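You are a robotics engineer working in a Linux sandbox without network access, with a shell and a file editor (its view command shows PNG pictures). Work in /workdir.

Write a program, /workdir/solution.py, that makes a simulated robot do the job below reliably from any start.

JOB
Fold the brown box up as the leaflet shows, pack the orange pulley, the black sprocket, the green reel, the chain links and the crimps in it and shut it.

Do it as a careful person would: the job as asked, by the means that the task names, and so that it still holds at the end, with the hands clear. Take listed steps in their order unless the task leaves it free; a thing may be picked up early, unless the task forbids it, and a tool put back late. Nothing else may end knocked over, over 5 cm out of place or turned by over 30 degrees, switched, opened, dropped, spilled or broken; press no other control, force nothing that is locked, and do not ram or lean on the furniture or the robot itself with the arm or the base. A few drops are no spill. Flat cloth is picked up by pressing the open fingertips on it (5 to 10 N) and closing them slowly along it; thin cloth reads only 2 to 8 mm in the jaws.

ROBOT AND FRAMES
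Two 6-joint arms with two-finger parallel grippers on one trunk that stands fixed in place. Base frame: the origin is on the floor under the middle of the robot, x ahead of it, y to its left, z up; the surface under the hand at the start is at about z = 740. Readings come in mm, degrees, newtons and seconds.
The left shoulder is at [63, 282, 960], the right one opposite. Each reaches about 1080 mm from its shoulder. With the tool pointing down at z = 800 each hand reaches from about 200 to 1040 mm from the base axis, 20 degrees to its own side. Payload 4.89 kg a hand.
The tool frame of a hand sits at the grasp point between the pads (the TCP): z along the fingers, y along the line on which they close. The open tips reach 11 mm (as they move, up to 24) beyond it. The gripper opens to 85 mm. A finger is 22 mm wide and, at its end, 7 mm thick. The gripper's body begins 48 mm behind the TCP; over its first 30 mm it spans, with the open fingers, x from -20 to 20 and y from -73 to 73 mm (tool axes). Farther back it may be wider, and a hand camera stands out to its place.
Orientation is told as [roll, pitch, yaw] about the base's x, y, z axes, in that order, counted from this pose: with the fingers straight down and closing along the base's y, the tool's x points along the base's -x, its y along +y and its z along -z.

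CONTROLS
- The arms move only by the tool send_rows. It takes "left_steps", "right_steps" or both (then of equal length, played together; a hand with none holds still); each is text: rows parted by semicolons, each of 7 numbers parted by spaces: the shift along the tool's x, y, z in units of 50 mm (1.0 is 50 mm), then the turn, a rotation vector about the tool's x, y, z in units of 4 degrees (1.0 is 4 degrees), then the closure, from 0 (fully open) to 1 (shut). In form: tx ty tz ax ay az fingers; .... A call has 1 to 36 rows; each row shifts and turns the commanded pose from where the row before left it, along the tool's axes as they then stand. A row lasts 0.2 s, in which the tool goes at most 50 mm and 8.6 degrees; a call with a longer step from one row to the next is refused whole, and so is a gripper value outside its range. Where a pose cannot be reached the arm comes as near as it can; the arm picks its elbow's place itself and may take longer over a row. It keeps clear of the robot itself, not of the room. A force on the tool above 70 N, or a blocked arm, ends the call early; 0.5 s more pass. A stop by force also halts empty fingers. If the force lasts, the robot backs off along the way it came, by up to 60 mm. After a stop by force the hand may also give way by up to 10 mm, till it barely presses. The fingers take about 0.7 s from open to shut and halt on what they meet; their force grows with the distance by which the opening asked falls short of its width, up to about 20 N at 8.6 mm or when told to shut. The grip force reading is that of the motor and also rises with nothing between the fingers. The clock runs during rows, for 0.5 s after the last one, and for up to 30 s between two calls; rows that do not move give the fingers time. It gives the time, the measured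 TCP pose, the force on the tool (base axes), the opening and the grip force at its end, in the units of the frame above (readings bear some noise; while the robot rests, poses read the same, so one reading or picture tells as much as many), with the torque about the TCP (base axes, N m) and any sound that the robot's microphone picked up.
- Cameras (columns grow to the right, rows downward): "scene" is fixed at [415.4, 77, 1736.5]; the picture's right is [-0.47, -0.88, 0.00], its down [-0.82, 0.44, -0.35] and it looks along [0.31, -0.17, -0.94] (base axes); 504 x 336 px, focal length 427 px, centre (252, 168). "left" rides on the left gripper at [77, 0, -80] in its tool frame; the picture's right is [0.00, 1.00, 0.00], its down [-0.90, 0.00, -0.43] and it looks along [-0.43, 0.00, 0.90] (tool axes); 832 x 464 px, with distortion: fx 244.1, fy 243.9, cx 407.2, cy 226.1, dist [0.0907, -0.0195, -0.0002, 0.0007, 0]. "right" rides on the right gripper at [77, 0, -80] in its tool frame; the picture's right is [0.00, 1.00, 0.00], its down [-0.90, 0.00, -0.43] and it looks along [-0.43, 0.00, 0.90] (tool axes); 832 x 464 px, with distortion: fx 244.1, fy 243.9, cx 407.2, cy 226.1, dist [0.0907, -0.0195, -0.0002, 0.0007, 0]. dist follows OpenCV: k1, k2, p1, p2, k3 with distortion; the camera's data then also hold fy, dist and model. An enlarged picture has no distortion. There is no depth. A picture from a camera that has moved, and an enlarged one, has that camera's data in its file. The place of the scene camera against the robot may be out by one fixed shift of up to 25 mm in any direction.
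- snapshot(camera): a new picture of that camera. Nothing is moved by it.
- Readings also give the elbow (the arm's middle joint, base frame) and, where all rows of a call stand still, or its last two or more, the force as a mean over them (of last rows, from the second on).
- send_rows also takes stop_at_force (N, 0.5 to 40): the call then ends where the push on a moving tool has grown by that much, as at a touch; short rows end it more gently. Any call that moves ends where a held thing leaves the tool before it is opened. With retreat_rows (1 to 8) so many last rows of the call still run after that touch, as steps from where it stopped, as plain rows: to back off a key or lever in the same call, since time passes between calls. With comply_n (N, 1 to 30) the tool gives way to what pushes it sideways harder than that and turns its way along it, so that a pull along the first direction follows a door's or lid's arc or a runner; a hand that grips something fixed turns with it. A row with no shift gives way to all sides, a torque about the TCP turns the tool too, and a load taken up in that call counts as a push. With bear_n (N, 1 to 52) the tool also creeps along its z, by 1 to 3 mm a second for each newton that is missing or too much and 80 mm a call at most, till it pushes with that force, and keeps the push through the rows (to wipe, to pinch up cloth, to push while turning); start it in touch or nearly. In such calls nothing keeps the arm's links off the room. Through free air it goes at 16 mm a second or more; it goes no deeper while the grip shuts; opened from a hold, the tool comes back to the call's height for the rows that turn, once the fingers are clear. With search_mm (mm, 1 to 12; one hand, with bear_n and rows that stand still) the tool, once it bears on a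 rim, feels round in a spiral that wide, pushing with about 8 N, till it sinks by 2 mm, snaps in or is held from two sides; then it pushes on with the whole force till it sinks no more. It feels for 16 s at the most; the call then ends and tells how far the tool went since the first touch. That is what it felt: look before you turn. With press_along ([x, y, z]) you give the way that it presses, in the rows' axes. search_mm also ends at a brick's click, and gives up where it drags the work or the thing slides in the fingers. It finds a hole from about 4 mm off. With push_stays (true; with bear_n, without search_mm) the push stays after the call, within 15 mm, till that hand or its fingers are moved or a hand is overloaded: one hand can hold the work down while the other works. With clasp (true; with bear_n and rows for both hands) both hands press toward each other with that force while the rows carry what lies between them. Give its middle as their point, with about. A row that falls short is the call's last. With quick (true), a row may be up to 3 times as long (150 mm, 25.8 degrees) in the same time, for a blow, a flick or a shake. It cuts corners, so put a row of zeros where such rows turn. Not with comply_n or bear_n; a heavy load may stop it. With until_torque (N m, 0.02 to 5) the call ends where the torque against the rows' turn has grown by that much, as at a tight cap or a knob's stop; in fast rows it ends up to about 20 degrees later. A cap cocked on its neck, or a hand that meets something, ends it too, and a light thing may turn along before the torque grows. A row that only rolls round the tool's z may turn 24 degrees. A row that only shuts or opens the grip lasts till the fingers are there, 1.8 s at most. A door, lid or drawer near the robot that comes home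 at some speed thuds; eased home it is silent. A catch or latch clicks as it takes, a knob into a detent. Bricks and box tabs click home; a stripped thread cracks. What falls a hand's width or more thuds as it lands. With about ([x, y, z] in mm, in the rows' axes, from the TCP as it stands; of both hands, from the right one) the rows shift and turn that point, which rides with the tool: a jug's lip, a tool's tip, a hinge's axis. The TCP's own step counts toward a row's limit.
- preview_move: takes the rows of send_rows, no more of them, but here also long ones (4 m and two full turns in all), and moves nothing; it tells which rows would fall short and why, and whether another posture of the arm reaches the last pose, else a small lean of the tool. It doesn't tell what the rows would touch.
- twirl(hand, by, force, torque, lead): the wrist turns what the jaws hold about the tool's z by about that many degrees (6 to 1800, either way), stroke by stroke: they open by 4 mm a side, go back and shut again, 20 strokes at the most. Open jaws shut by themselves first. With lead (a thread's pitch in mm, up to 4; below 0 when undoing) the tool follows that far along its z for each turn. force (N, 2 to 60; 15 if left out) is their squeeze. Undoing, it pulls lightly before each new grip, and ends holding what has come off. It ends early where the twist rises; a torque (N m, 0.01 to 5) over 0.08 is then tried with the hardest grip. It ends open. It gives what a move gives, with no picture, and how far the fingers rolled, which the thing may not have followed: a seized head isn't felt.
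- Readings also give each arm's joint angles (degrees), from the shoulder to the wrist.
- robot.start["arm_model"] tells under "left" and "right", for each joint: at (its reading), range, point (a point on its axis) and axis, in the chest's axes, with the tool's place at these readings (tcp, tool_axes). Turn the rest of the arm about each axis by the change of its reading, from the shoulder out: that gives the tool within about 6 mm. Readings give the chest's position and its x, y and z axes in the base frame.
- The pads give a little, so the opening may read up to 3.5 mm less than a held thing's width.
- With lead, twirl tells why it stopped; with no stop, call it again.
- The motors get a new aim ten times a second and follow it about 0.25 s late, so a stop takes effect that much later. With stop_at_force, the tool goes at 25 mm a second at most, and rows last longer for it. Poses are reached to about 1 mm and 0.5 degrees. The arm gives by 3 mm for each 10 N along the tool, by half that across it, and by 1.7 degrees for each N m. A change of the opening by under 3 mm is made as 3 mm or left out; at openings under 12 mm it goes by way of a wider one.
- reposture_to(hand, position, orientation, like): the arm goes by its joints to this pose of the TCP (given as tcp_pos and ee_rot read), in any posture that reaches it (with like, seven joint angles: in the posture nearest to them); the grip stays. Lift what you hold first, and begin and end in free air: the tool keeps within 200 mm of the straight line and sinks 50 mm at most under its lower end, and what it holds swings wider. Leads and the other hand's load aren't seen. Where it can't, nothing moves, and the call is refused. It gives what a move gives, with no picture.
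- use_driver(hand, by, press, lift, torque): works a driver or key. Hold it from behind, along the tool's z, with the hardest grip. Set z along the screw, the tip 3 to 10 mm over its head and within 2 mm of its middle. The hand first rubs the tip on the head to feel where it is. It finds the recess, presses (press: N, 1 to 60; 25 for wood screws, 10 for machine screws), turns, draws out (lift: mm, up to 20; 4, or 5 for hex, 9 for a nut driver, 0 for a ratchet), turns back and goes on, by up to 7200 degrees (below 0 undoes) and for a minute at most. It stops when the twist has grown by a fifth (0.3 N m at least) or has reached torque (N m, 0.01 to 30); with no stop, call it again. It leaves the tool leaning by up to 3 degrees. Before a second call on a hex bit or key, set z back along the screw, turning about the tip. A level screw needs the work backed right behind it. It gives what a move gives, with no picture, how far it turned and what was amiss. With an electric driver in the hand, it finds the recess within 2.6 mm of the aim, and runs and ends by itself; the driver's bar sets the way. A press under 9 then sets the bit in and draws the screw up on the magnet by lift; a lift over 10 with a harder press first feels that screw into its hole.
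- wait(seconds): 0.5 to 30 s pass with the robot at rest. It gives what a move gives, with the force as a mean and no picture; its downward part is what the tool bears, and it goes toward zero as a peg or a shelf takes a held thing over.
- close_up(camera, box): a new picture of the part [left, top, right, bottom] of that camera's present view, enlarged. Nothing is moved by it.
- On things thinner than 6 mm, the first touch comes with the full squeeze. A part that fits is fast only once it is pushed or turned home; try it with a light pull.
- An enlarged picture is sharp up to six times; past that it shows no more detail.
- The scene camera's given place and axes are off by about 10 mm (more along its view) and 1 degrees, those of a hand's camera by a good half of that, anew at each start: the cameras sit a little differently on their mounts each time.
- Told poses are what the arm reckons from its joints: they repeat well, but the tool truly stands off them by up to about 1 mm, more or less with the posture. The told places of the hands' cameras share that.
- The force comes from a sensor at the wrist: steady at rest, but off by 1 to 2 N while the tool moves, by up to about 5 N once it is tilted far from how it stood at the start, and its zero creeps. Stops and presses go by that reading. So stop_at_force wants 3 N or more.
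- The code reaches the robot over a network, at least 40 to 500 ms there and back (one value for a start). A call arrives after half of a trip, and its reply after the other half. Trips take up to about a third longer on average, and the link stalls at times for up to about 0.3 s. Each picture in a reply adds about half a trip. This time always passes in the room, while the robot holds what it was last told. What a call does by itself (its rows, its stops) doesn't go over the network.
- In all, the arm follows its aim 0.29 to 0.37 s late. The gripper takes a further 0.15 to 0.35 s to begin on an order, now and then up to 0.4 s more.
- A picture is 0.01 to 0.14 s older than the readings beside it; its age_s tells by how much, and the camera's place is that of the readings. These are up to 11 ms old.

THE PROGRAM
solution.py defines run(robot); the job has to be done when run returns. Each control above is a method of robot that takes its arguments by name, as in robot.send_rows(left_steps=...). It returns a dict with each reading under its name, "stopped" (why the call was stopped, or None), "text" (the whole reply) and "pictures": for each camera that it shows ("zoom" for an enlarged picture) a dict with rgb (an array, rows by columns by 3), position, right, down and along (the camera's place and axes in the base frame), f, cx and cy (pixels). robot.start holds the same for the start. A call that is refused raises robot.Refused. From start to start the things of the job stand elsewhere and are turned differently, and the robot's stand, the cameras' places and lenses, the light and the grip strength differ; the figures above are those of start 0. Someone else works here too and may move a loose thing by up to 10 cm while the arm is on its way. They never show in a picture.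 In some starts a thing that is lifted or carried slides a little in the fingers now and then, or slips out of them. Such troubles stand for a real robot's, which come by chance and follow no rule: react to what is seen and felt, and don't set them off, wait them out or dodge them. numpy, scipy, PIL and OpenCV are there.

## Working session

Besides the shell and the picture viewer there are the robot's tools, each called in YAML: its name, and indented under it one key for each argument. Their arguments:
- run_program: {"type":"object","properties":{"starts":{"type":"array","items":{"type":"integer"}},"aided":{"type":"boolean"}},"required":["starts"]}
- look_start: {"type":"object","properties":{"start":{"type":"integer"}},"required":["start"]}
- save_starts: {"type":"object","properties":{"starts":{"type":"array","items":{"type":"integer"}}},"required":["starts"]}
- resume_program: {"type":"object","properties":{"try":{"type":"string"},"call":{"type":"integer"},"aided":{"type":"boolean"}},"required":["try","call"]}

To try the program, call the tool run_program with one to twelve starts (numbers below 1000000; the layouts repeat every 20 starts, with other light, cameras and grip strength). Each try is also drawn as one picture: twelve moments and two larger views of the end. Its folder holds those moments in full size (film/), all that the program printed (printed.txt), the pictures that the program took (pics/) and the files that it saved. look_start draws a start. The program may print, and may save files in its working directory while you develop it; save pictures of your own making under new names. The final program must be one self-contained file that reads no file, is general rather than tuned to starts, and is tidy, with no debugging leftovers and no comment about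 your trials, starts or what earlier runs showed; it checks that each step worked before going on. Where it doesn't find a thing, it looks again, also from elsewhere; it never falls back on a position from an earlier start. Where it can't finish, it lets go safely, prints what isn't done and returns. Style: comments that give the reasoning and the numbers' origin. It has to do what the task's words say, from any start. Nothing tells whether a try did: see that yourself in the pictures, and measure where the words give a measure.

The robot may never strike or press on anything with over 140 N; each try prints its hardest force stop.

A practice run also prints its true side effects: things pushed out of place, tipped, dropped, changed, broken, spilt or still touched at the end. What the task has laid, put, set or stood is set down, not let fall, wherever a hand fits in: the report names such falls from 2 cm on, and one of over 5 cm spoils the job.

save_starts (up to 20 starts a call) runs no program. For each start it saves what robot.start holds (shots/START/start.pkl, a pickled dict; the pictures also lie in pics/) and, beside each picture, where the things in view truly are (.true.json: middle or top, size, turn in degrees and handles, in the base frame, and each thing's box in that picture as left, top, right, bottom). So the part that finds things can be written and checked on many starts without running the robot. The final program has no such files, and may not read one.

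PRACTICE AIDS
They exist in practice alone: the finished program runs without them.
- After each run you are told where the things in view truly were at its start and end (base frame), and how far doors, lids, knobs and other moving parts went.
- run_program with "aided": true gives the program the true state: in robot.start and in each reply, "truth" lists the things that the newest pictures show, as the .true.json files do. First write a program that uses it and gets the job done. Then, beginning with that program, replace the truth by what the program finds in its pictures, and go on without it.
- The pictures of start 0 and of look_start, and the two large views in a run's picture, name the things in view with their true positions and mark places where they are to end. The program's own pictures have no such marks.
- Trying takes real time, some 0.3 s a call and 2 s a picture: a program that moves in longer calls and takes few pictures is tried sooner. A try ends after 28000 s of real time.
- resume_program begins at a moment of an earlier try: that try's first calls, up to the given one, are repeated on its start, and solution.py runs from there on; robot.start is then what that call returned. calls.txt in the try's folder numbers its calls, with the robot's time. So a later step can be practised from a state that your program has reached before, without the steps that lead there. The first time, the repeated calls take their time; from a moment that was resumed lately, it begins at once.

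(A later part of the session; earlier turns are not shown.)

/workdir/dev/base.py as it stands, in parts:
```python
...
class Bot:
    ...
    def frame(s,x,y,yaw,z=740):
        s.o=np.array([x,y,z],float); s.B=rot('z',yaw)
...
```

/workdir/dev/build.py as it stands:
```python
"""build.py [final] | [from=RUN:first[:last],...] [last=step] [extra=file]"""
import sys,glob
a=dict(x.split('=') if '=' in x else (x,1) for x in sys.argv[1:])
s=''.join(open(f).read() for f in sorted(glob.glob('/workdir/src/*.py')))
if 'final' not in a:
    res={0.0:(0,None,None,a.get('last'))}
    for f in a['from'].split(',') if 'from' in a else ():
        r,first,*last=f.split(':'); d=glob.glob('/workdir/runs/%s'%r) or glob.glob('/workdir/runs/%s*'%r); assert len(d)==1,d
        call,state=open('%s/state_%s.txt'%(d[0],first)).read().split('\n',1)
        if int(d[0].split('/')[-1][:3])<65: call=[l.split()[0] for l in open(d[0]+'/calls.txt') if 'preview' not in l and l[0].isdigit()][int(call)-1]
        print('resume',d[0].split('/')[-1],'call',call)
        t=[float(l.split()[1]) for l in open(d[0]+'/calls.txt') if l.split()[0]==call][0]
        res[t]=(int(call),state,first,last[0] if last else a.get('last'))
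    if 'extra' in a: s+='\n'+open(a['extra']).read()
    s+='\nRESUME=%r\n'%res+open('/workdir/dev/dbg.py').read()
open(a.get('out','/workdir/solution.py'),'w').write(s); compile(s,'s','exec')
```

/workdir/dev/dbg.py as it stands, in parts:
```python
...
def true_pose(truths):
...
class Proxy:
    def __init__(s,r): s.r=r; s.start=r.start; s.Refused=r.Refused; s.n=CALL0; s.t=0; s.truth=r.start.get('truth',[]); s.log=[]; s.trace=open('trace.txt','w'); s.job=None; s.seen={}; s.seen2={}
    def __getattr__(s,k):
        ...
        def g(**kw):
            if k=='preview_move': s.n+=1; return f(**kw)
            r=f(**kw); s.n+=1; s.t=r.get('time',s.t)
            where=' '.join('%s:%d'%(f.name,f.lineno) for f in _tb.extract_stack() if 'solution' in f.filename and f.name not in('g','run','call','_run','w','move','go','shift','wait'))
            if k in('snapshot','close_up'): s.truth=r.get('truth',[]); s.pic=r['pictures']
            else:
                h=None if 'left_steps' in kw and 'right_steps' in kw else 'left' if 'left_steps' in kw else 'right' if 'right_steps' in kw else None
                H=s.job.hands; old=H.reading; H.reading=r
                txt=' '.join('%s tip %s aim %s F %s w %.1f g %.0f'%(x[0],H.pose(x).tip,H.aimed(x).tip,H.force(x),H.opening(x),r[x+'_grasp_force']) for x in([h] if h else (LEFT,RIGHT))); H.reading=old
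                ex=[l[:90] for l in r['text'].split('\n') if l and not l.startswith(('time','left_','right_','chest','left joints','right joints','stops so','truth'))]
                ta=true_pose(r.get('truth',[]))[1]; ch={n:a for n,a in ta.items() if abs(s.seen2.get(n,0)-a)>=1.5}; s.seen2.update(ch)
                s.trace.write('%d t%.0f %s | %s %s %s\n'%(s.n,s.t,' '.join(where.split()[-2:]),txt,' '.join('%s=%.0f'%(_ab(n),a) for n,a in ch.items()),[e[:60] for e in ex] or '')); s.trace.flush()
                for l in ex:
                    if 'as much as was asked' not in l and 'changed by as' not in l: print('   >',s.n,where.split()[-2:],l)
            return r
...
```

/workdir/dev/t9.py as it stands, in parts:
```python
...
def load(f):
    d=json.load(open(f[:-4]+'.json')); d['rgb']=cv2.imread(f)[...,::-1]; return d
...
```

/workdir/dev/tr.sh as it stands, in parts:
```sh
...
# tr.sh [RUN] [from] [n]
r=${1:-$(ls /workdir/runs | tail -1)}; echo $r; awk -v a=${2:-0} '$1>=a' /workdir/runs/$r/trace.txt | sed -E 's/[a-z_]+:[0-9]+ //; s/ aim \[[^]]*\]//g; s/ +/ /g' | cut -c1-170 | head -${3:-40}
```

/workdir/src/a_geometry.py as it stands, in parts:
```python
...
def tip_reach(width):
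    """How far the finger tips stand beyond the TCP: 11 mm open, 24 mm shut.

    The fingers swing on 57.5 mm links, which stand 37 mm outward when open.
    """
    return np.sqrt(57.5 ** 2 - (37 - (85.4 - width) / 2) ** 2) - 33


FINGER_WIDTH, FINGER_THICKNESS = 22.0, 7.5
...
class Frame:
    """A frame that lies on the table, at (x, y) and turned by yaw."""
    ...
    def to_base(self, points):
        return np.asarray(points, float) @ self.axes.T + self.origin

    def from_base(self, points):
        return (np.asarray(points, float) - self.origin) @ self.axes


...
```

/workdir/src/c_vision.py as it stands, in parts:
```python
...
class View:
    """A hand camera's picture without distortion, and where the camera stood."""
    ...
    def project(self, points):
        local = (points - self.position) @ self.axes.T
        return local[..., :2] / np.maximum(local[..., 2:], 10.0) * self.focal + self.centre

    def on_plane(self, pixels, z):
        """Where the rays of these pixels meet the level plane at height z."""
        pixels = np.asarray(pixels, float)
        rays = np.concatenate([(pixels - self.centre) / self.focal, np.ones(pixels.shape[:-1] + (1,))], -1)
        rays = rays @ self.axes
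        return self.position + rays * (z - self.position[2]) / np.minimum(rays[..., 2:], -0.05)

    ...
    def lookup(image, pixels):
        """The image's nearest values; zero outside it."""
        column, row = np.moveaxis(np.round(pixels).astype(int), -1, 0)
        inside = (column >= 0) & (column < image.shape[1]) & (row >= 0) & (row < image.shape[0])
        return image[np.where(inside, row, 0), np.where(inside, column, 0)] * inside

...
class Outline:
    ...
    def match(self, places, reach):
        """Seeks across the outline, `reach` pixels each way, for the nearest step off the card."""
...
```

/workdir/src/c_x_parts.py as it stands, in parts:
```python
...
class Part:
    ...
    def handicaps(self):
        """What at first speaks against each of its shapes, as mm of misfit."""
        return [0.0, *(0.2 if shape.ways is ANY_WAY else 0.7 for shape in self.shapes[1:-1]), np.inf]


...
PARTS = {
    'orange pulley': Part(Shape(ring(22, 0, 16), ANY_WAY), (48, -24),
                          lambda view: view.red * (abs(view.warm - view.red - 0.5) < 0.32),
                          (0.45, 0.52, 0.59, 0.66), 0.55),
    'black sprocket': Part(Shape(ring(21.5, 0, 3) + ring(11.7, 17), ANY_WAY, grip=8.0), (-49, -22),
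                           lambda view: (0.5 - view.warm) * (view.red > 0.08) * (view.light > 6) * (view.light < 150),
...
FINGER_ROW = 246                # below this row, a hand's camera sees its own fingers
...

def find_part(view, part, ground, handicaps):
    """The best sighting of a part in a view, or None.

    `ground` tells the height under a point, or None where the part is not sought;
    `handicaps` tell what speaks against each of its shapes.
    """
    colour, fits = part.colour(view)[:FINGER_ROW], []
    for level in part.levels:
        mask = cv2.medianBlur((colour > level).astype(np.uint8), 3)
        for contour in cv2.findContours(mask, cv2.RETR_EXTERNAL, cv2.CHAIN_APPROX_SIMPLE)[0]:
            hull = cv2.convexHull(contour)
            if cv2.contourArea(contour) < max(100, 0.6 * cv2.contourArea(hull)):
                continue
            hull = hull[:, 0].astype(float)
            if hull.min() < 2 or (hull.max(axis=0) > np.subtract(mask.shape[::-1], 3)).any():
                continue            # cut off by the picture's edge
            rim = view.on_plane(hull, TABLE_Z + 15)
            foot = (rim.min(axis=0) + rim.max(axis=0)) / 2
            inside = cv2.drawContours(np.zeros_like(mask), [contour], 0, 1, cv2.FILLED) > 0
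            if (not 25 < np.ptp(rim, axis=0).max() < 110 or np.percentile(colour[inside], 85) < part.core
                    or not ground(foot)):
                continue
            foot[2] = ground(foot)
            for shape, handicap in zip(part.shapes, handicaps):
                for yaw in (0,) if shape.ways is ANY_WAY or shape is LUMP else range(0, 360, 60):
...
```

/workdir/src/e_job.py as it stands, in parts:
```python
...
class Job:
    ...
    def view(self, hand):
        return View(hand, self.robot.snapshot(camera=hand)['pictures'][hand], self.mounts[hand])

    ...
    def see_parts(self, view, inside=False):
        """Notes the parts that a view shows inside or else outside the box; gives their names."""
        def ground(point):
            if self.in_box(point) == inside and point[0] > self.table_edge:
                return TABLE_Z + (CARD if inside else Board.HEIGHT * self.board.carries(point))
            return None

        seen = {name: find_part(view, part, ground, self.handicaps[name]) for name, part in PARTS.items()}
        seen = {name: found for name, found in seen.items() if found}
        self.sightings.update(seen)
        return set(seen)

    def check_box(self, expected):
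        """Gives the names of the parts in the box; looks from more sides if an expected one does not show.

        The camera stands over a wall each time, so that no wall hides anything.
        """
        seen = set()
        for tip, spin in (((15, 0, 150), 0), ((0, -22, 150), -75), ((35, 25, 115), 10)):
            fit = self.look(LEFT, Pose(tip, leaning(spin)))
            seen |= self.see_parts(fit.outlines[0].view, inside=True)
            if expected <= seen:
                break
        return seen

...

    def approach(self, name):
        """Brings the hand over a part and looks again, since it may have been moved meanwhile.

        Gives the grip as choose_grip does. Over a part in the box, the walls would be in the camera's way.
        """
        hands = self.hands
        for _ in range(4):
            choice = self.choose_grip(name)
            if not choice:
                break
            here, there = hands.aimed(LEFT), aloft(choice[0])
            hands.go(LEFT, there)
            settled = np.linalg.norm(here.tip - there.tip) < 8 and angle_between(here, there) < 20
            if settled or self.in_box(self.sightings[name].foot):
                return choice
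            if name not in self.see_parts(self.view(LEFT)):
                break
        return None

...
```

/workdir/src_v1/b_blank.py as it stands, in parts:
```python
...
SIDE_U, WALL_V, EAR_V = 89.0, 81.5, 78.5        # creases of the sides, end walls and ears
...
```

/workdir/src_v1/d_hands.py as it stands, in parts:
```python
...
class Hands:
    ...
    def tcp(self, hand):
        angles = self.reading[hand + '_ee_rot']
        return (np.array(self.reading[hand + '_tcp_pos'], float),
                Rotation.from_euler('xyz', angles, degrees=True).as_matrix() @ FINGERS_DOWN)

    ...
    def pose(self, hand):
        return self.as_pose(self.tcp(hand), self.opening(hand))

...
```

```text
  351 l (179, 0) [ 582.9 -100.2    2.4] err [-1.  -0.4 -0.2] 
    351 in pull(49,-25,3) e1.0 spro(-51,-22,3) e1.1
  353 l (163, 0) [583.2 -99.7   2.3] err [-0.7  0.2 -0.2] nbe 87/95
    353 in pull(49,-25,3) e0.9 spro(-51,-23,3) e1.1
  355 l (125, 0) [ 582.7 -100.2    2.3] err [-1.2 -0.3 -0.3] 
    355 in pull(49,-25,3) e1.6 spro(-49,-21,3) e0.7
Stopped: the green reel does not get into the box. Not done: pack, shut lid.
  358 end [ 582.7 -100.2    2.3] err [-1.2 -0.4 -0.3] 
calls 358 t 796.2 cpu 27
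```

```bash
cd /workdir && cat > dev/t12.py <<'E'
"t12.py run:n:part ... : draws colour masks"
exec(open('/workdir/dev/vt.py').read())
ims=[]
for a in sys.argv[1:]:
    r,n,pn=a.split(':'); L=pickle.load(open(glob.glob('runs/%s*'%r)[0]+'/log.pkl','rb')); l=[l for l in L if l['n']==int(n)][0]
    v=View('left',l['pic'],l['mounts']['left']); part=[p for k,p in PARTS.items() if pn in k][0]
    im=np.clip(v.rgb,0,255).astype(np.uint8).copy(); c=part.colour(v)
    for lv,col in zip(part.levels,((255,0,0),(255,255,0),(255,0,255),(0,0,255))):
        cv2.drawContours(im,cv2.findContours(cv2.medianBlur((c>lv).astype(np.uint8),3),cv2.RETR_EXTERNAL,cv2.CHAIN_APPROX_SIMPLE)[0],-1,col,1) if lv in part.levels[1:3] else 0
    im[FINGER_ROW]=255; ims.append(cv2.resize(im[120:320,260:560],None,fx=1.6,fy=1.6,interpolation=cv2.INTER_CUBIC))
while len(ims)%3: ims.append(ims[0]*0)
cv2.imwrite('pics/m.png',np.vstack([np.hstack(ims[i:i+3]) for i in range(0,len(ims),3)])[...,::-1])
E
python3 dev/t12.py 069_start42:355:reel 069_start44:351:reel 069_start47:349:reel 069_start51:349:links 069_start55:349:reel 069_start53:316:crimps
```

```text
(no output)
```

View /workdir/pics/m.png

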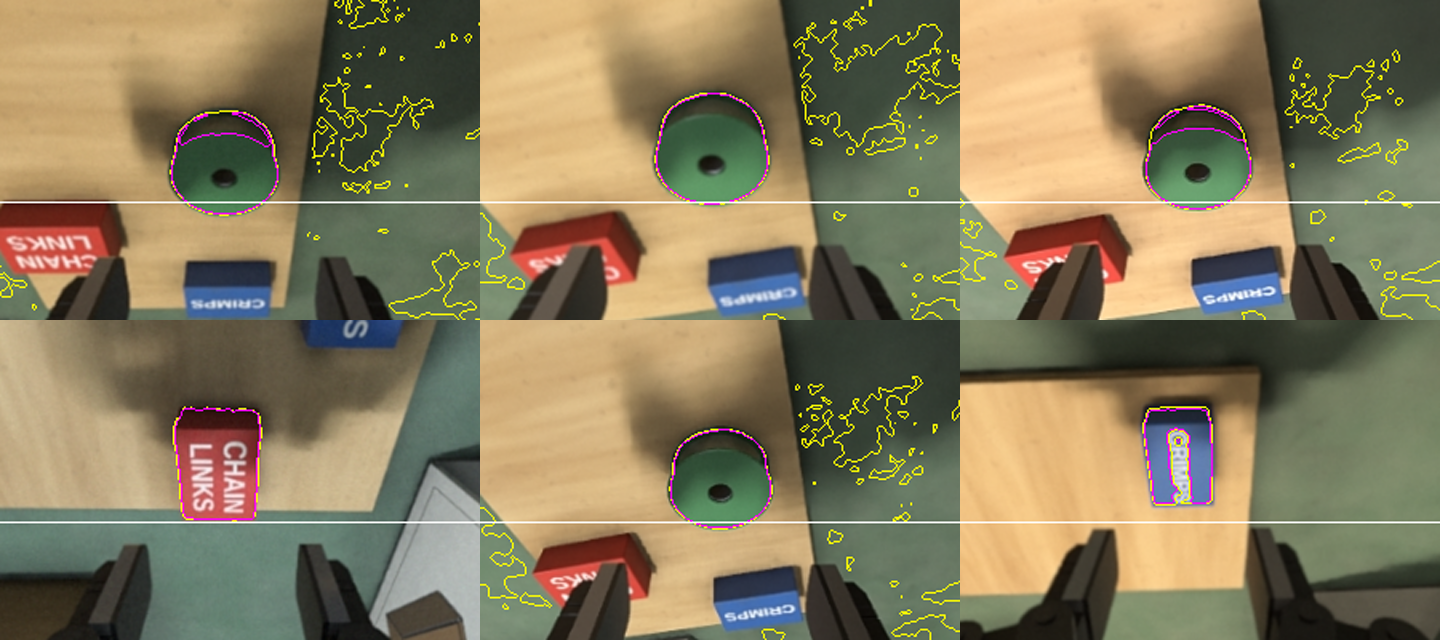

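```bash
cd /workdir && python3 - <<'E'
p='src/c_x_parts.py'
s=open(p).read()
import re
s=re.sub(r"FINGER_ROW = .*\n","",s)
old=s[s.index("def find_part("):s.index("            rim = view.on_plane(hull")]
new='''def open_field(view, corners):
    """A mask of the picture, clear of its edges and of the hand whose finger tips have these inner corners."""
    (left, row), (right, _) = view.project(corners).astype(int)
    field = np.zeros(view.red.shape, bool)
    field[2:row - 4, 2:-2] = field[2:row + 40, left + 3:right - 3] = True
    return field


def find_part(view, field, part, ground, handicaps):
    """The best sighting of a part that shows whole within a field of the view, or None.

    `ground` tells the height under a point, or None where the part is not sought;
    `handicaps` tell what speaks against each of its shapes.
    """
    colour, fits = part.colour(view), []
    for level in part.levels:
        mask = cv2.medianBlur((colour > level).astype(np.uint8), 3)
        for contour in cv2.findContours(mask, cv2.RETR_EXTERNAL, cv2.CHAIN_APPROX_NONE)[0]:
            hull = cv2.convexHull(contour)
            if cv2.contourArea(contour) < max(100, 0.6 * cv2.contourArea(hull)) or not view.lookup(field, contour).all():
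                continue
            hull = hull[:, 0].astype(float)
'''
s=s.replace(old,new)
open(p,'w').write(s)
p='src/e_job.py'
s=open(p).read()
s=s.replace("""        seen = {name: find_part(view, part, ground, self.handicaps[name]) for name, part in PARTS.items()}
""","""        pose = self.hands.pose(view.hand)
        corners = [pose.tip + pose.axes @ (FINGER_WIDTH / 2, s * pose.width / 2, 0) for s in (-1, 1)]
        field = open_field(view, self.hands.frame.to_base(corners))
        seen = {name: find_part(view, field, part, ground, self.handicaps[name]) for name, part in PARTS.items()}
""")
open(p,'w').write(s)
E
cat > dev/t11.py <<'E'
"t11.py runs... : all parts in all logged left views"
exec(open('/workdir/dev/vt.py').read())
import re
from concurrent.futures import ProcessPoolExecutor
def one(d):
    L=pickle.load(open(d+'/log.pkl','rb')); out=[]; W={}; w=85; hov={}; first=None; tot=[]
    for x in open(d+'/trace.txt'):
        m=re.match(r'(\d+) .*\| l tip.*? w ([\d.]+)',x)
        if m: W[int(m[1])]=float(m[2]); hov[int(m[1])]=('approach' in x)*'H'+('seek' in x)*'S'+('check_box' in x)*'C'
    for l in L:
        T={t['name']:t for t in l['truth']}
        if l['hand']!='left' or not hov.get(l['n']-1): continue
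        v=View('left',l['pic'],l['mounts']['left']); fr=Frame(*l['frame']); o=[]; w=W[l['n']-1]; k0=hov[l['n']-1]
        r,dn,al=v.told_axes; ax=np.array([-.43*al-.9*dn,r,.9*al-.43*dn]).T; tcp=v.told_position-ax@(77,0,-80)
        field=open_field(v,np.array([tcp+ax@(11,s*w/2,tip_reach(w)) for s in(-1,1)]))
        if 'goods board' in T: B=T['goods board']['centre'][:2]
        else: B=next(t for q in L for t in q['truth'] if t['name']=='goods board')['centre'][:2]
        def g(p):
            ins=(abs(fr.from_base(p)[:2])<(SIDE_U,WALL_V)).all()
            if ins!=(k0=='C') or p[0]<fr.pose[0]-100: return None
            return 743. if ins else 750. if (abs(p[:2]-B)<(125,75)).all() else 740.
        near=min((np.linalg.norm(np.subtract(T[n]['centre'][:2],tcp[:2])),n) for n in PARTS if n in T)[1] if k0=='H' else None
        for n,part in PARTS.items():
            t=T.get(n); s=find_part(v,field,part,g,part.handicaps())
            if s:
                k=part.shapes.index(s.shape); e=np.linalg.norm(s.foot[:2]-t['centre'][:2]) if t else -1
                if n==near: tot.append(e)
                if k or e>(2.5 if n==near else 5) or e<0: o.append('%s%s:%s e%.0f t%.0f'%('*'*(n==near),n.split()[-1][:4],k,e,t['tilt'] if t else -1))
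            elif t and (n==near or k0=='C' and g(np.array(t['centre']))): o.append('%s MISSED'%n.split()[-1][:4])
        if o: out.append('%d%s %s'%(l['n'],k0,', '.join(o)))
    return d[-7:]+' hover max %.1f | '%max(tot+[0])+' | '.join(out)
ds=[d for a in sys.argv[1:] for d in sorted(glob.glob('runs/%s*'%a))]
with ProcessPoolExecutor(2) as ex:
    for r in ex.map(one,ds): print(r)
E
time python3 dev/t11.py 069 068 061; grep -n "^33[4-9]\|^34[0-9]\|^35[0-3]" runs/069_start53/trace.txt | cut -d: -f2- | sed 's/ aim \[[^]]*\]//; s/  */ /g' | cut -c1-150
```

```text
start40 hover max 1.3 | 304C spro:1 e5 t0
start42 hover max 1.1 | 234S link:0 e5 t0 | 245S link:0 e6 t0 | 285S link:0 e5 t0 | 294C spro:1 e5 t0 | 296S link:0 e6 t0 | 305C spro:1 e5 t0 | 316C spro:1 e5 t0 | 333C spro:1 e5 t0 | 348C spro:1 e5 t0 | 352S link:0 e5 t0 | 361C spro:1 e5 t0
start43 hover max 1.5 | 301C spro MISSED
start44 hover max 0.9 | 290C spro MISSED | 301C spro MISSED | 312C spro MISSED | 329C spro MISSED | 344C spro MISSED | 357C spro MISSED
start46 hover max 1.2 | 
start47 hover max 1.7 | 288C spro MISSED | 290S link:0 e6 t0 | 299C spro MISSED | 310C spro MISSED | 327C spro MISSED | 342C spro MISSED | 353C pull MISSED | 355C spro MISSED
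start51 hover max 1.5 | 
start52 hover max 1.3 | 
start53 hover max 1.0 | 
start55 hover max 1.5 | 
start30 hover max 1.1 | 286S spro:0 e6 t180, link:0 e5 t0 | 289H *spro:2 e1 t180 | 329H crim:0 e6 t0 | 344C spro:2 e1 t180 | 366C spro:2 e1 t180
start30 hover max 1.6 | 284S spro:1 e2 t122
334 t804 bring_lid_down:1513 look:884 | l tip [ 0. 129.6 150.6] F [-0.4 0.5 0.8] w 0.0 g 23 
336 t809 shut_lid:1549 bring_lid_down:1515 | r tip [ -32.1 -258.7 73.8] F [-1.3 0.5 -0.4] w 0.0 g 24 
337 t811 shut_lid:1549 bring_lid_down:1519 | l tip [ 9.9 79.5 58.7] F [-0. -0.1 0. ] w 0.0 g 23 
338 t813 shut_lid:1549 bring_lid_down:1520 | l tip [ 9.6 79.4 50.7] F [0.2 0.3 1.1] w 0.0 g 19 ['stopped in row 6 (left hand): the force on the tool c
339 t816 bring_lid_down:1521 bear:794 | l tip [ 9.8 78.5 50.2] F [-4.9 2.3 19.8] w 0.0 g 19 
340 t824 bring_lid_down:1522 tuck_wings:1501 | r tip [-31.7 -42.5 165. ] F [ 0.3 -1.5 -0.2] w 0.0 g 19 lid=22 
341 t828 bring_lid_down:1522 tuck_wings:1503 | r tip [-59.8 -36.3 153.9] F [-1.9 -1.7 0.5] w 60.4 g 1 nw=79 
342 t834 bring_lid_down:1522 tuck_wings:1504 | r tip [-58.3 27.7 102.5] F [-0. -1.4 0.9] w 60.0 g 0 nw=86 lid=58 
343 t838 bring_lid_down:1522 tuck_wings:1507 | r tip [-31.3 21. 112.9] F [-0.2 -0.4 0.8] w 0.0 g 22 lid=60 
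344 t841 shut_lid:1549 bring_lid_down:1522 | r tip [-30.8 35.9 74.6] F [ 0.7 -0. 2.5] w 0.0 g 19 flap=100 lid=80 
345 t842 bring_lid_down:1524 let_up:803 | l tip [ 9.9 79.1 65.4] F [-0.2 -0.3 -0.1] w 0.0 g 24 flap=96 
346 t844 shut_lid:1549 bring_lid_down:1525 | l tip [ 10.2 150.3 99.9] F [ 0. 0. -0.2] w 0.0 g 24 
347 t847 shut_lid:1549 bring_lid_down:1527 | r tip [-30.5 38.4 50.6] F [-1.9 -0.5 10.7] w 0.0 g 19 lid=92 flap=88 
348 t858 shut_lid:1549 bring_lid_down:1528 | l tip [ 10.1 150.2 100. ] F [-0.1 0.1 0. ] w 0.0 g 24 r tip [-30.4 38.4 50.6] aim [-31. 39.4 45.6] F [-1.
349 t860 shut_lid:1549 bring_lid_down:1529 | r tip [-30.1 18.8 146.4] F [ 0.4 -0.5 -0.7] w 0.0 g 22 
350 t864 bring_lid_down:1530 park:943 | r tip [-121.9 -259.7 218.8] F [1.4 0.3 1.6] w 0.0 g 23 
351 t874 shut_lid:1550 lid_is_shut:1535 | l tip [ 10.3 150.1 99.9] F [ 0.1 0.2 -0.2] w 0.0 g 23 r tip [-121.8 -259.7 218.8] aim [-121.9 -259.7 218.8] 
352 t878 gauge:897 look:884 | l tip [-59.9 19.8 140.7] F [ 0.5 0.1 -0.4] w 0.0 g 23 
real	1m13.598s
user	2m16.803s
sys	0m0.879s
```

```bash
cd /workdir && python3 - <<'E'
p='dev/dbg.py'
s=open(p).read()
s=s.replace("ta=true_pose(r.get('truth',[]))[1]; ch=","tp,ta=true_pose(r.get('truth',[]))\n                if tp is not None and (abs(tp-getattr(s,'tp0',0))>(1.5,1.5,.7)).any(): s.tp0=tp; txt+=' BOX%s'%tp\n                ch=")
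s=s.replace("s.job=None;","s.job=None; s.tp0=0;")
open(p,'w').write(s)
E
python3 dev/build.py from=069_start53:shut_lid
```

```text
resume 069_start53 call 333
```

resume_program:
  try: "069_start53"
  call: 333
  aided: true

```text
start 53: the program ran to its end; ended at 883 s after 24 calls; force stops 0; side effects: none; picture: runs/070_start53/film.png
truly, at the start (base frame, mm): brown box middle [661.0, -192.0, 741.0], turned -173.0 degrees; orange pulley middle [615.0, 170.0, 758.0], turned -90.0 degrees; brown box inside top [661.0, -194.0, 743.0], turned -173.0 degrees; black sprocket middle [655.0, 90.0, 758.0], turned -90.0 degrees; green reel middle [700.0, 170.0, 759.0], turned -90.0 degrees; chain links middle [745.0, 90.0, 759.0], turned -90.0 degrees; crimps middle [790.0, 170.0, 759.0], turned -90.0 degrees; brown box back wall middle [674.0, -297.0, 741.0], turned to -0.0 degrees (shut 90.0, open 0.0); brown box right back ear middle [561.0, -310.0, 741.0], turned to 0.0 degrees (shut 90.0, open 0.0); brown box right side middle [549.0, -206.0, 741.0], turned to 0.0 degrees (shut 90.0, open 0.0); brown box lid middle [685.0, -397.0, 741.0], turned to 0.0 degrees (shut 90.0, open 0.0); brown box left back ear middle [786.0, -284.0, 741.0], turned to 0.0 degrees (shut 90.0, open 0.0); brown box left side middle [774.0, -179.0, 741.0], turned to 0.0 degrees (shut 90.0, open 0.0); goods board middle [700.0, 130.0, 745.0], turned -90.0 degrees; brown box right lid wing middle [584.0, -412.0, 741.0], turned to 0.0 degrees (shut 90.0, open 0.0); brown box front wall middle [649.0, -87.0, 741.0], turned to -0.0 degrees (shut 90.0, open 0.0)
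truly, at the end (base frame, mm): brown box lid middle [584.0, -107.0, 786.0], turned to 92.0 degrees (shut 90.0, open 0.0); brown box wall top middle [583.0, -24.0, 790.0], turned to 80.7 degrees (shut 90.0, open 0.0); brown box right lid wing middle [499.0, -105.0, 768.0], turned to 87.8 degrees (shut 90.0, open 0.0); brown box right side middle [495.0, -103.0, 766.0], turned to 89.7 degrees (shut 90.0, open 0.0); brown box inner wall middle [583.0, -27.0, 767.0], turned to 98.3 degrees (shut 90.0, open 0.0); brown box lid flap middle [583.0, -31.0, 763.0], turned to 88.3 degrees (shut 90.0, open 0.0); brown box front wall middle [583.0, -20.0, 766.0], turned to 89.5 degrees (shut 90.0, open 0.0); brown box right back ear middle [523.0, -179.0, 766.0], turned to 95.2 degrees (shut 90.0, open 0.0); brown box back wall middle [585.0, -183.0, 766.0], turned to 90.5 degrees (shut 90.0, open 0.0); brown box left side middle [673.0, -101.0, 766.0], turned to 89.5 degrees (shut 90.0, open 0.0); goods board middle [700.0, 130.0, 745.0], turned -90.0 degrees; box leaflet middle [921.0, -172.0, 885.0], turned -89.0 degrees
truly, parts that move: brown box back wall turns from 90 (shut) to 0 (open) degrees: -0 at the start, -0.1 to 90.5 on the way, 90.5 at the end; brown box right back ear turns from 90 (shut) to 0 (open) degrees: 0 at the start, -9 to 172 on the way, 95.2 at the end; brown box right side turns from 90 (shut) to 0 (open) degrees: 0 at the start, -0.4 to 138.9 on the way, 89.7 at the end; brown box lid turns from 90 (shut) to 0 (open) degrees: 0 at the start, -2.6 to 92 on the way, 92 at the end; brown box left back ear turns from 90 (shut) to 0 (open) degrees: 0 at the start, -10.3 to 172 on the way, 92.1 at the end; brown box left side turns from 90 (shut) to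 0 (open) degrees: 0 at the start, 0 to 139.5 on the way, 89.5 at the end; brown box right lid wing turns from 90 (shut) to 0 (open) degrees: 0 at the start, 0 to 111.2 on the way, 87.8 at the end; brown box front wall turns from 90 (shut) to 0 (open) degrees: -0 at the start, -0 to 90.4 on the way, 89.5 at the end
== shut_lid call 333 t 0
  335 l (163, 0) [581.7 -99.9   0.6] err [-1.2  1.3 -0.7] ridge 82/81 flap 85/84 fw 90/90 iw 97/98 nfe 90/90 ffe 90/90 nw 67/65 lid 6/4 ns 89/89
   > 349 ['shut_lid:1557', 'bring_lid_down:1537'] stopped in row 3 (right hand): the held thing left the tool; the commanded pose is now the
  354 l (270, 0) [ 584.3 -102.3    0.6] err [ 0.3 -0.5 -0.1] lid 88/92 nw 88/88 flap 88/88 nbe 83/95
The box is folded, packed and shut.
  357 end [ 584.3 -102.3    0.6] err [ 0.3 -0.5 -0.1] nbe 83/95
calls 357 t 882.2 cpu 1
```

```bash
cd /workdir && grep BOX runs/070*/trace.txt | sed 's/ aim \[[^]]*\]//g; s/  */ /g' | cut -c1-200
```

```text
334 t802 bring_lid_down:1521 look:889 | l tip [ -0. 130.2 150.3] F [-0.5 0.2 0.8] w 0.0 g 23 BOX[ 582.9 -101.2 1.3] ridge=81 flap=84 fw=90 iw=98 nfe=90 ffe=90 nw=65 lid=4 ns=89 
```

```bash
cd /workdir && python3 dev/build.py
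```

```text
(no output)
```

run_program:
  starts: [56,57,58,59,62,64,67,71,75,74]
  aided: true

```text
start 56: the program ran to its end; ended at 855 s after 356 calls; force stops 0; side effects: none; picture: runs/071_start56/film.png
truly, at the start (base frame, mm): brown box middle [625.0, -151.0, 741.0], turned -170.0 degrees; orange pulley middle [565.0, 220.0, 758.0], turned -90.0 degrees; brown box inside top [625.0, -152.0, 743.0], turned -170.0 degrees; black sprocket middle [605.0, 140.0, 758.0], turned -90.0 degrees; green reel middle [650.0, 220.0, 759.0], turned -90.0 degrees; chain links middle [695.0, 140.0, 759.0], turned -90.0 degrees; crimps middle [740.0, 220.0, 759.0], turned -90.0 degrees; goods board middle [650.0, 180.0, 745.0], turned -90.0 degrees; brown box right side middle [513.0, -170.0, 741.0], turned to 0.0 degrees (shut 90.0, open 0.0); duster middle [724.0, 479.0, 760.0], its own corners [[654.0, 393.0, 741.0], [752.0, 436.0, 741.0], [819.0, 598.0, 758.0], [701.0, 412.0, 798.0]], 27% lying open; brown box right back ear middle [531.0, -273.0, 741.0], turned to 0.0 degrees (shut 90.0, open 0.0); brown box right front ear middle [495.0, -64.0, 741.0], turned to -0.0 degrees (shut 90.0, open 0.0); brown box back wall middle [643.0, -255.0, 741.0], turned to -0.0 degrees (shut 90.0, open 0.0); brown box front wall middle [607.0, -46.0, 741.0], turned to -0.0 degrees (shut 90.0, open 0.0); brown box wall top middle [602.0, -19.0, 741.0], turned to -0.0 degrees (shut 90.0, open 0.0); brown box right lid wing middle [559.0, -374.0, 741.0], turned to 0.0 degrees (shut 90.0, open 0.0)
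truly, at the end (base frame, mm): brown box lid middle [536.0, -53.0, 786.0], turned to 91.9 degrees (shut 90.0, open 0.0); brown box wall top middle [531.0, 30.0, 790.0], turned to 80.8 degrees (shut 90.0, open 0.0); brown box right lid wing middle [451.0, -56.0, 768.0], turned to 87.8 degrees (shut 90.0, open 0.0); brown box right side middle [446.0, -54.0, 766.0], turned to 89.5 degrees (shut 90.0, open 0.0); brown box inner wall middle [532.0, 26.0, 767.0], turned to 98.2 degrees (shut 90.0, open 0.0); brown box lid flap middle [532.0, 22.0, 763.0], turned to 88.4 degrees (shut 90.0, open 0.0); brown box front wall middle [531.0, 33.0, 766.0], turned to 89.5 degrees (shut 90.0, open 0.0); brown box right back ear middle [477.0, -129.0, 766.0], turned to 92.3 degrees (shut 90.0, open 0.0); brown box back wall middle [540.0, -130.0, 766.0], turned to 90.6 degrees (shut 90.0, open 0.0); brown box left side middle [625.0, -44.0, 766.0], turned to 89.6 degrees (shut 90.0, open 0.0); goods board middle [650.0, 180.0, 745.0], turned -90.0 degrees; box leaflet middle [875.0, -150.0, 885.0], turned -91.0 degrees
truly, parts that move: brown box right side turns from 90 (shut) to 0 (open) degrees: 0 at the start, -0.1 to 139.3 on the way, 89.5 at the end; brown box right back ear turns from 90 (shut) to 0 (open) degrees: 0 at the start, -10 to 172 on the way, 92.3 at the end; brown box right front ear turns from 90 (shut) to 0 (open) degrees: -0 at the start, -10.1 to 161.4 on the way, 89.6 at the end; brown box back wall turns from 90 (shut) to 0 (open) degrees: -0 at the start, -0.1 to 90.6 on the way, 90.6 at the end; brown box front wall turns from 90 (shut) to 0 (open) degrees: -0 at the start, -0 to 90.5 on the way, 89.5 at the end; brown box wall top turns from 90 (shut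) to 0 (open) degrees: -0 at the start, -0 to 96.4 on the way, 80.8 at the end; brown box right lid wing turns from 90 (shut) to 0 (open) degrees: 0 at the start, 0 to 111.7 on the way, 87.8 at the end; brown box inner wall turns from 90 (shut) to 0 (open) degrees: 0 at the start, 0 to 109.3 on the way, 98.2 at the end
1   2.9] err [ 1.8  0.3 -0. ] 
  311 l (241, 0) [534.5 -48.2   2.8] err [ 0.4  0.1 -0.1] 
    311 in pull(48,-23,3) e0.4 spro(-51,-22,3) e1.0 reel(-1,-36,3) e1.1 link(30,32,3) e1.4 y-1
    313 out crim(221,259,10) e3.1 y-3
    316 out crim(220,258,10) e2.0 y-0
  324 l (145, 0) [534.2 -49.    3. ] err [ 0.2 -0.6  0.1] nbe 83/92
  331 l (232, 0) [534.2 -48.    2.7] err [ 0.1  0.4 -0.2] 
    331 in pull(50,-23,3) e1.0 spro(-50,-22,3) e1.2 reel(-0,-36,3) e1.1 link(31,32,3) e1.7 y-2 crim(-28,32,3) e2.0 y-0
  333 l (241, 0) [534.4 -48.    2.8] err [ 0.3  0.4 -0.1] 
    333 in pull(49,-23,3) e0.8 spro(-50,-22,3) e1.1 reel(-1,-36,3) e1.2 link(30,32,3) e1.2 y1 crim(-28,32,3) e2.0 y-1
== shut_lid call 333 t 773
  335 l (170, 0) [535.9 -47.4   2.7] err [ 1.8  0.9 -0.1] 
  353 l (289, 0) [535.9 -48.9   2.9] err [-0.  -0.2 -0.6] lid 88/92 nw 88/88 flap 88/88 nbe 83/92
The box is folded, packed and shut.
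  356 end [535.9 -48.9   2.9] err [ 0.3 -0.1 -0.3] nbe 83/92 bw 91/91
calls 356 t 855.0 cpu 22

start 57: the program ran to its end; ended at 888 s after 366 calls; force stops 0; side effects: none; picture: runs/071_start57/film.png
truly, at the start (base frame, mm): brown box middle [713.0, -193.0, 741.0], turned 169.0 degrees; orange pulley middle [665.0, 170.0, 758.0], turned -90.0 degrees; brown box inside top [712.0, -195.0, 743.0], turned 169.0 degrees; black sprocket middle [705.0, 90.0, 758.0], turned -90.0 degrees; green reel middle [750.0, 170.0, 759.0], turned -90.0 degrees; chain links middle [795.0, 90.0, 759.0], turned -90.0 degrees; crimps middle [840.0, 170.0, 759.0], turned -90.0 degrees; brown box right side middle [602.0, -171.0, 741.0], turned to 0.0 degrees (shut 90.0, open 0.0); brown box right back ear middle [582.0, -275.0, 741.0], turned to 0.0 degrees (shut 90.0, open 0.0); goods board middle [750.0, 130.0, 745.0], turned -90.0 degrees; brown box right front ear middle [622.0, -66.0, 741.0], turned to -0.0 degrees (shut 90.0, open 0.0); brown box back wall middle [692.0, -297.0, 741.0], turned to -0.0 degrees (shut 90.0, open 0.0); brown box right lid wing middle [572.0, -379.0, 741.0], turned to 0.0 degrees (shut 90.0, open 0.0); brown box front wall middle [733.0, -89.0, 741.0], turned to -0.0 degrees (shut 90.0, open 0.0); duster middle [824.0, 429.0, 760.0], its own corners [[754.0, 343.0, 741.0], [852.0, 386.0, 741.0], [919.0, 548.0, 758.0], [801.0, 362.0, 798.0]], 27% lying open; brown box wall top middle [738.0, -62.0, 741.0], turned to -0.0 degrees (shut 90.0, open 0.0)
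truly, at the end (base frame, mm): brown box lid middle [635.0, -105.0, 786.0], turned to 92.1 degrees (shut 90.0, open 0.0); brown box wall top middle [635.0, -21.0, 790.0], turned to 80.5 degrees (shut 90.0, open 0.0); brown box right lid wing middle [550.0, -102.0, 768.0], turned to 87.8 degrees (shut 90.0, open 0.0); brown box right side middle [546.0, -100.0, 766.0], turned to 89.5 degrees (shut 90.0, open 0.0); brown box inner wall middle [635.0, -25.0, 767.0], turned to 98.5 degrees (shut 90.0, open 0.0); brown box lid flap middle [635.0, -29.0, 763.0], turned to 88.2 degrees (shut 90.0, open 0.0); brown box front wall middle [635.0, -18.0, 766.0], turned to 89.5 degrees (shut 90.0, open 0.0); brown box right back ear middle [573.0, -177.0, 766.0], turned to 92.1 degrees (shut 90.0, open 0.0); brown box back wall middle [635.0, -181.0, 766.0], turned to 90.4 degrees (shut 90.0, open 0.0); brown box left side middle [724.0, -100.0, 766.0], turned to 89.5 degrees (shut 90.0, open 0.0); goods board middle [750.0, 130.0, 745.0], turned -90.0 degrees; box leaflet middle [973.0, -178.0, 885.0], turned -92.0 degrees
truly, parts that move: brown box right side turns from 90 (shut) to 0 (open) degrees: 0 at the start, -0.3 to 139.8 on the way, 89.5 at the end; brown box right back ear turns from 90 (shut) to 0 (open) degrees: 0 at the start, -11 to 172 on the way, 92.1 at the end; brown box right front ear turns from 90 (shut) to 0 (open) degrees: -0 at the start, -11 to 164.1 on the way, 89.6 at the end; brown box back wall turns from 90 (shut) to 0 (open) degrees: -0 at the start, -0.1 to 90.4 on the way, 90.4 at the end; brown box right lid wing turns from 90 (shut) to 0 (open) degrees: 0 at the start, -4 to 112 on the way, 87.8 at the end; brown box front wall turns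 from 90 (shut) to 0 (open) degrees: -0 at the start, -0 to 91.2 on the way, 89.5 at the end; brown box wall top turns from 90 (shut) to 0 (open) degrees: -0 at the start, -0 to 98.2 on the way, 80.5 at the end; brown box lid turns from 90 (shut) to 0 (open) degrees: 0 at the start, -2.2 to 92.1 on the way, 92.1 at the end
9.7   0.2] err [ 1.5 -0.5  0.2] nbe 85/93
  339 l (150, 0) [634.6 -99.4   0.3] err [ 0.6 -0.3  0.3] 
    339 in pull(49,-25,3) e0.6 spro(-49,-23,3) e1.1 reel(1,-38,3) e1.7 link(30,32,3) e2.0 y-4 crim(-27,31,3) e2.9 y-1
  341 l (152, 0) [634.9 -99.3   0.3] err [ 0.9 -0.2  0.3] 
    341 in pull(49,-25,3) e1.0 spro(-48,-23,3) e1.6 reel(0,-37,3) e1.9 link(31,32,3) e2.6 y-5 crim(-27,31,3) e3.3 y-1
== shut_lid call 341 t 804
  343 l (154, 0) [635.1 -97.5  -0. ] err [1.1 1.8 0. ] 
   > 354 ['shut_lid:1557', 'bring_lid_down:1533'] stopped in row 5 (right hand): the held thing left the tool; the commanded pose is now the
   > 358 ['shut_lid:1557', 'bring_lid_down:1537'] stopped in row 3 (right hand): the held thing left the tool; the commanded pose is now the
  363 l (252, 0) [636.3 -99.7  -0.2] err [ 1.3  0.1 -0.3] lid 88/92 nw 88/88 flap 88/88 nbe 83/92
The box is folded, packed and shut.
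  366 end [636.3 -99.7  -0.2] err [ 1.3  0.3 -0.2] nbe 83/92 bw 92/90 fw 88/88
calls 366 t 888.3 cpu 23

start 58: the program ran to its end; ended at 927 s after 364 calls; force stops 0; side effects: none; picture: runs/071_start58/film.png
truly, at the start (base frame, mm): brown box middle [754.0, -194.0, 741.0], turned -177.0 degrees; orange pulley middle [665.0, 170.0, 758.0], turned -90.0 degrees; brown box inside top [754.0, -195.0, 743.0], turned -177.0 degrees; black sprocket middle [705.0, 90.0, 758.0], turned -90.0 degrees; green reel middle [750.0, 170.0, 759.0], turned -90.0 degrees; chain links middle [795.0, 90.0, 759.0], turned -90.0 degrees; crimps middle [840.0, 170.0, 759.0], turned -90.0 degrees; brown box right side middle [641.0, -200.0, 741.0], turned to 0.0 degrees (shut 90.0, open 0.0); brown box right back ear middle [647.0, -305.0, 741.0], turned to 0.0 degrees (shut 90.0, open 0.0); brown box right front ear middle [636.0, -92.0, 741.0], turned to -0.0 degrees (shut 90.0, open 0.0); duster middle [824.0, 429.0, 760.0], its own corners [[754.0, 343.0, 741.0], [852.0, 386.0, 741.0], [919.0, 548.0, 758.0], [801.0, 362.0, 798.0]], 27% lying open; goods board middle [750.0, 130.0, 745.0], turned -90.0 degrees; brown box right lid wing middle [663.0, -408.0, 741.0], turned to 0.0 degrees (shut 90.0, open 0.0); brown box back wall middle [760.0, -299.0, 741.0], turned to -0.0 degrees (shut 90.0, open 0.0); brown box front wall middle [749.0, -88.0, 741.0], turned to -0.0 degrees (shut 90.0, open 0.0); brown box wall top middle [747.0, -61.0, 741.0], turned to -0.0 degrees (shut 90.0, open 0.0)
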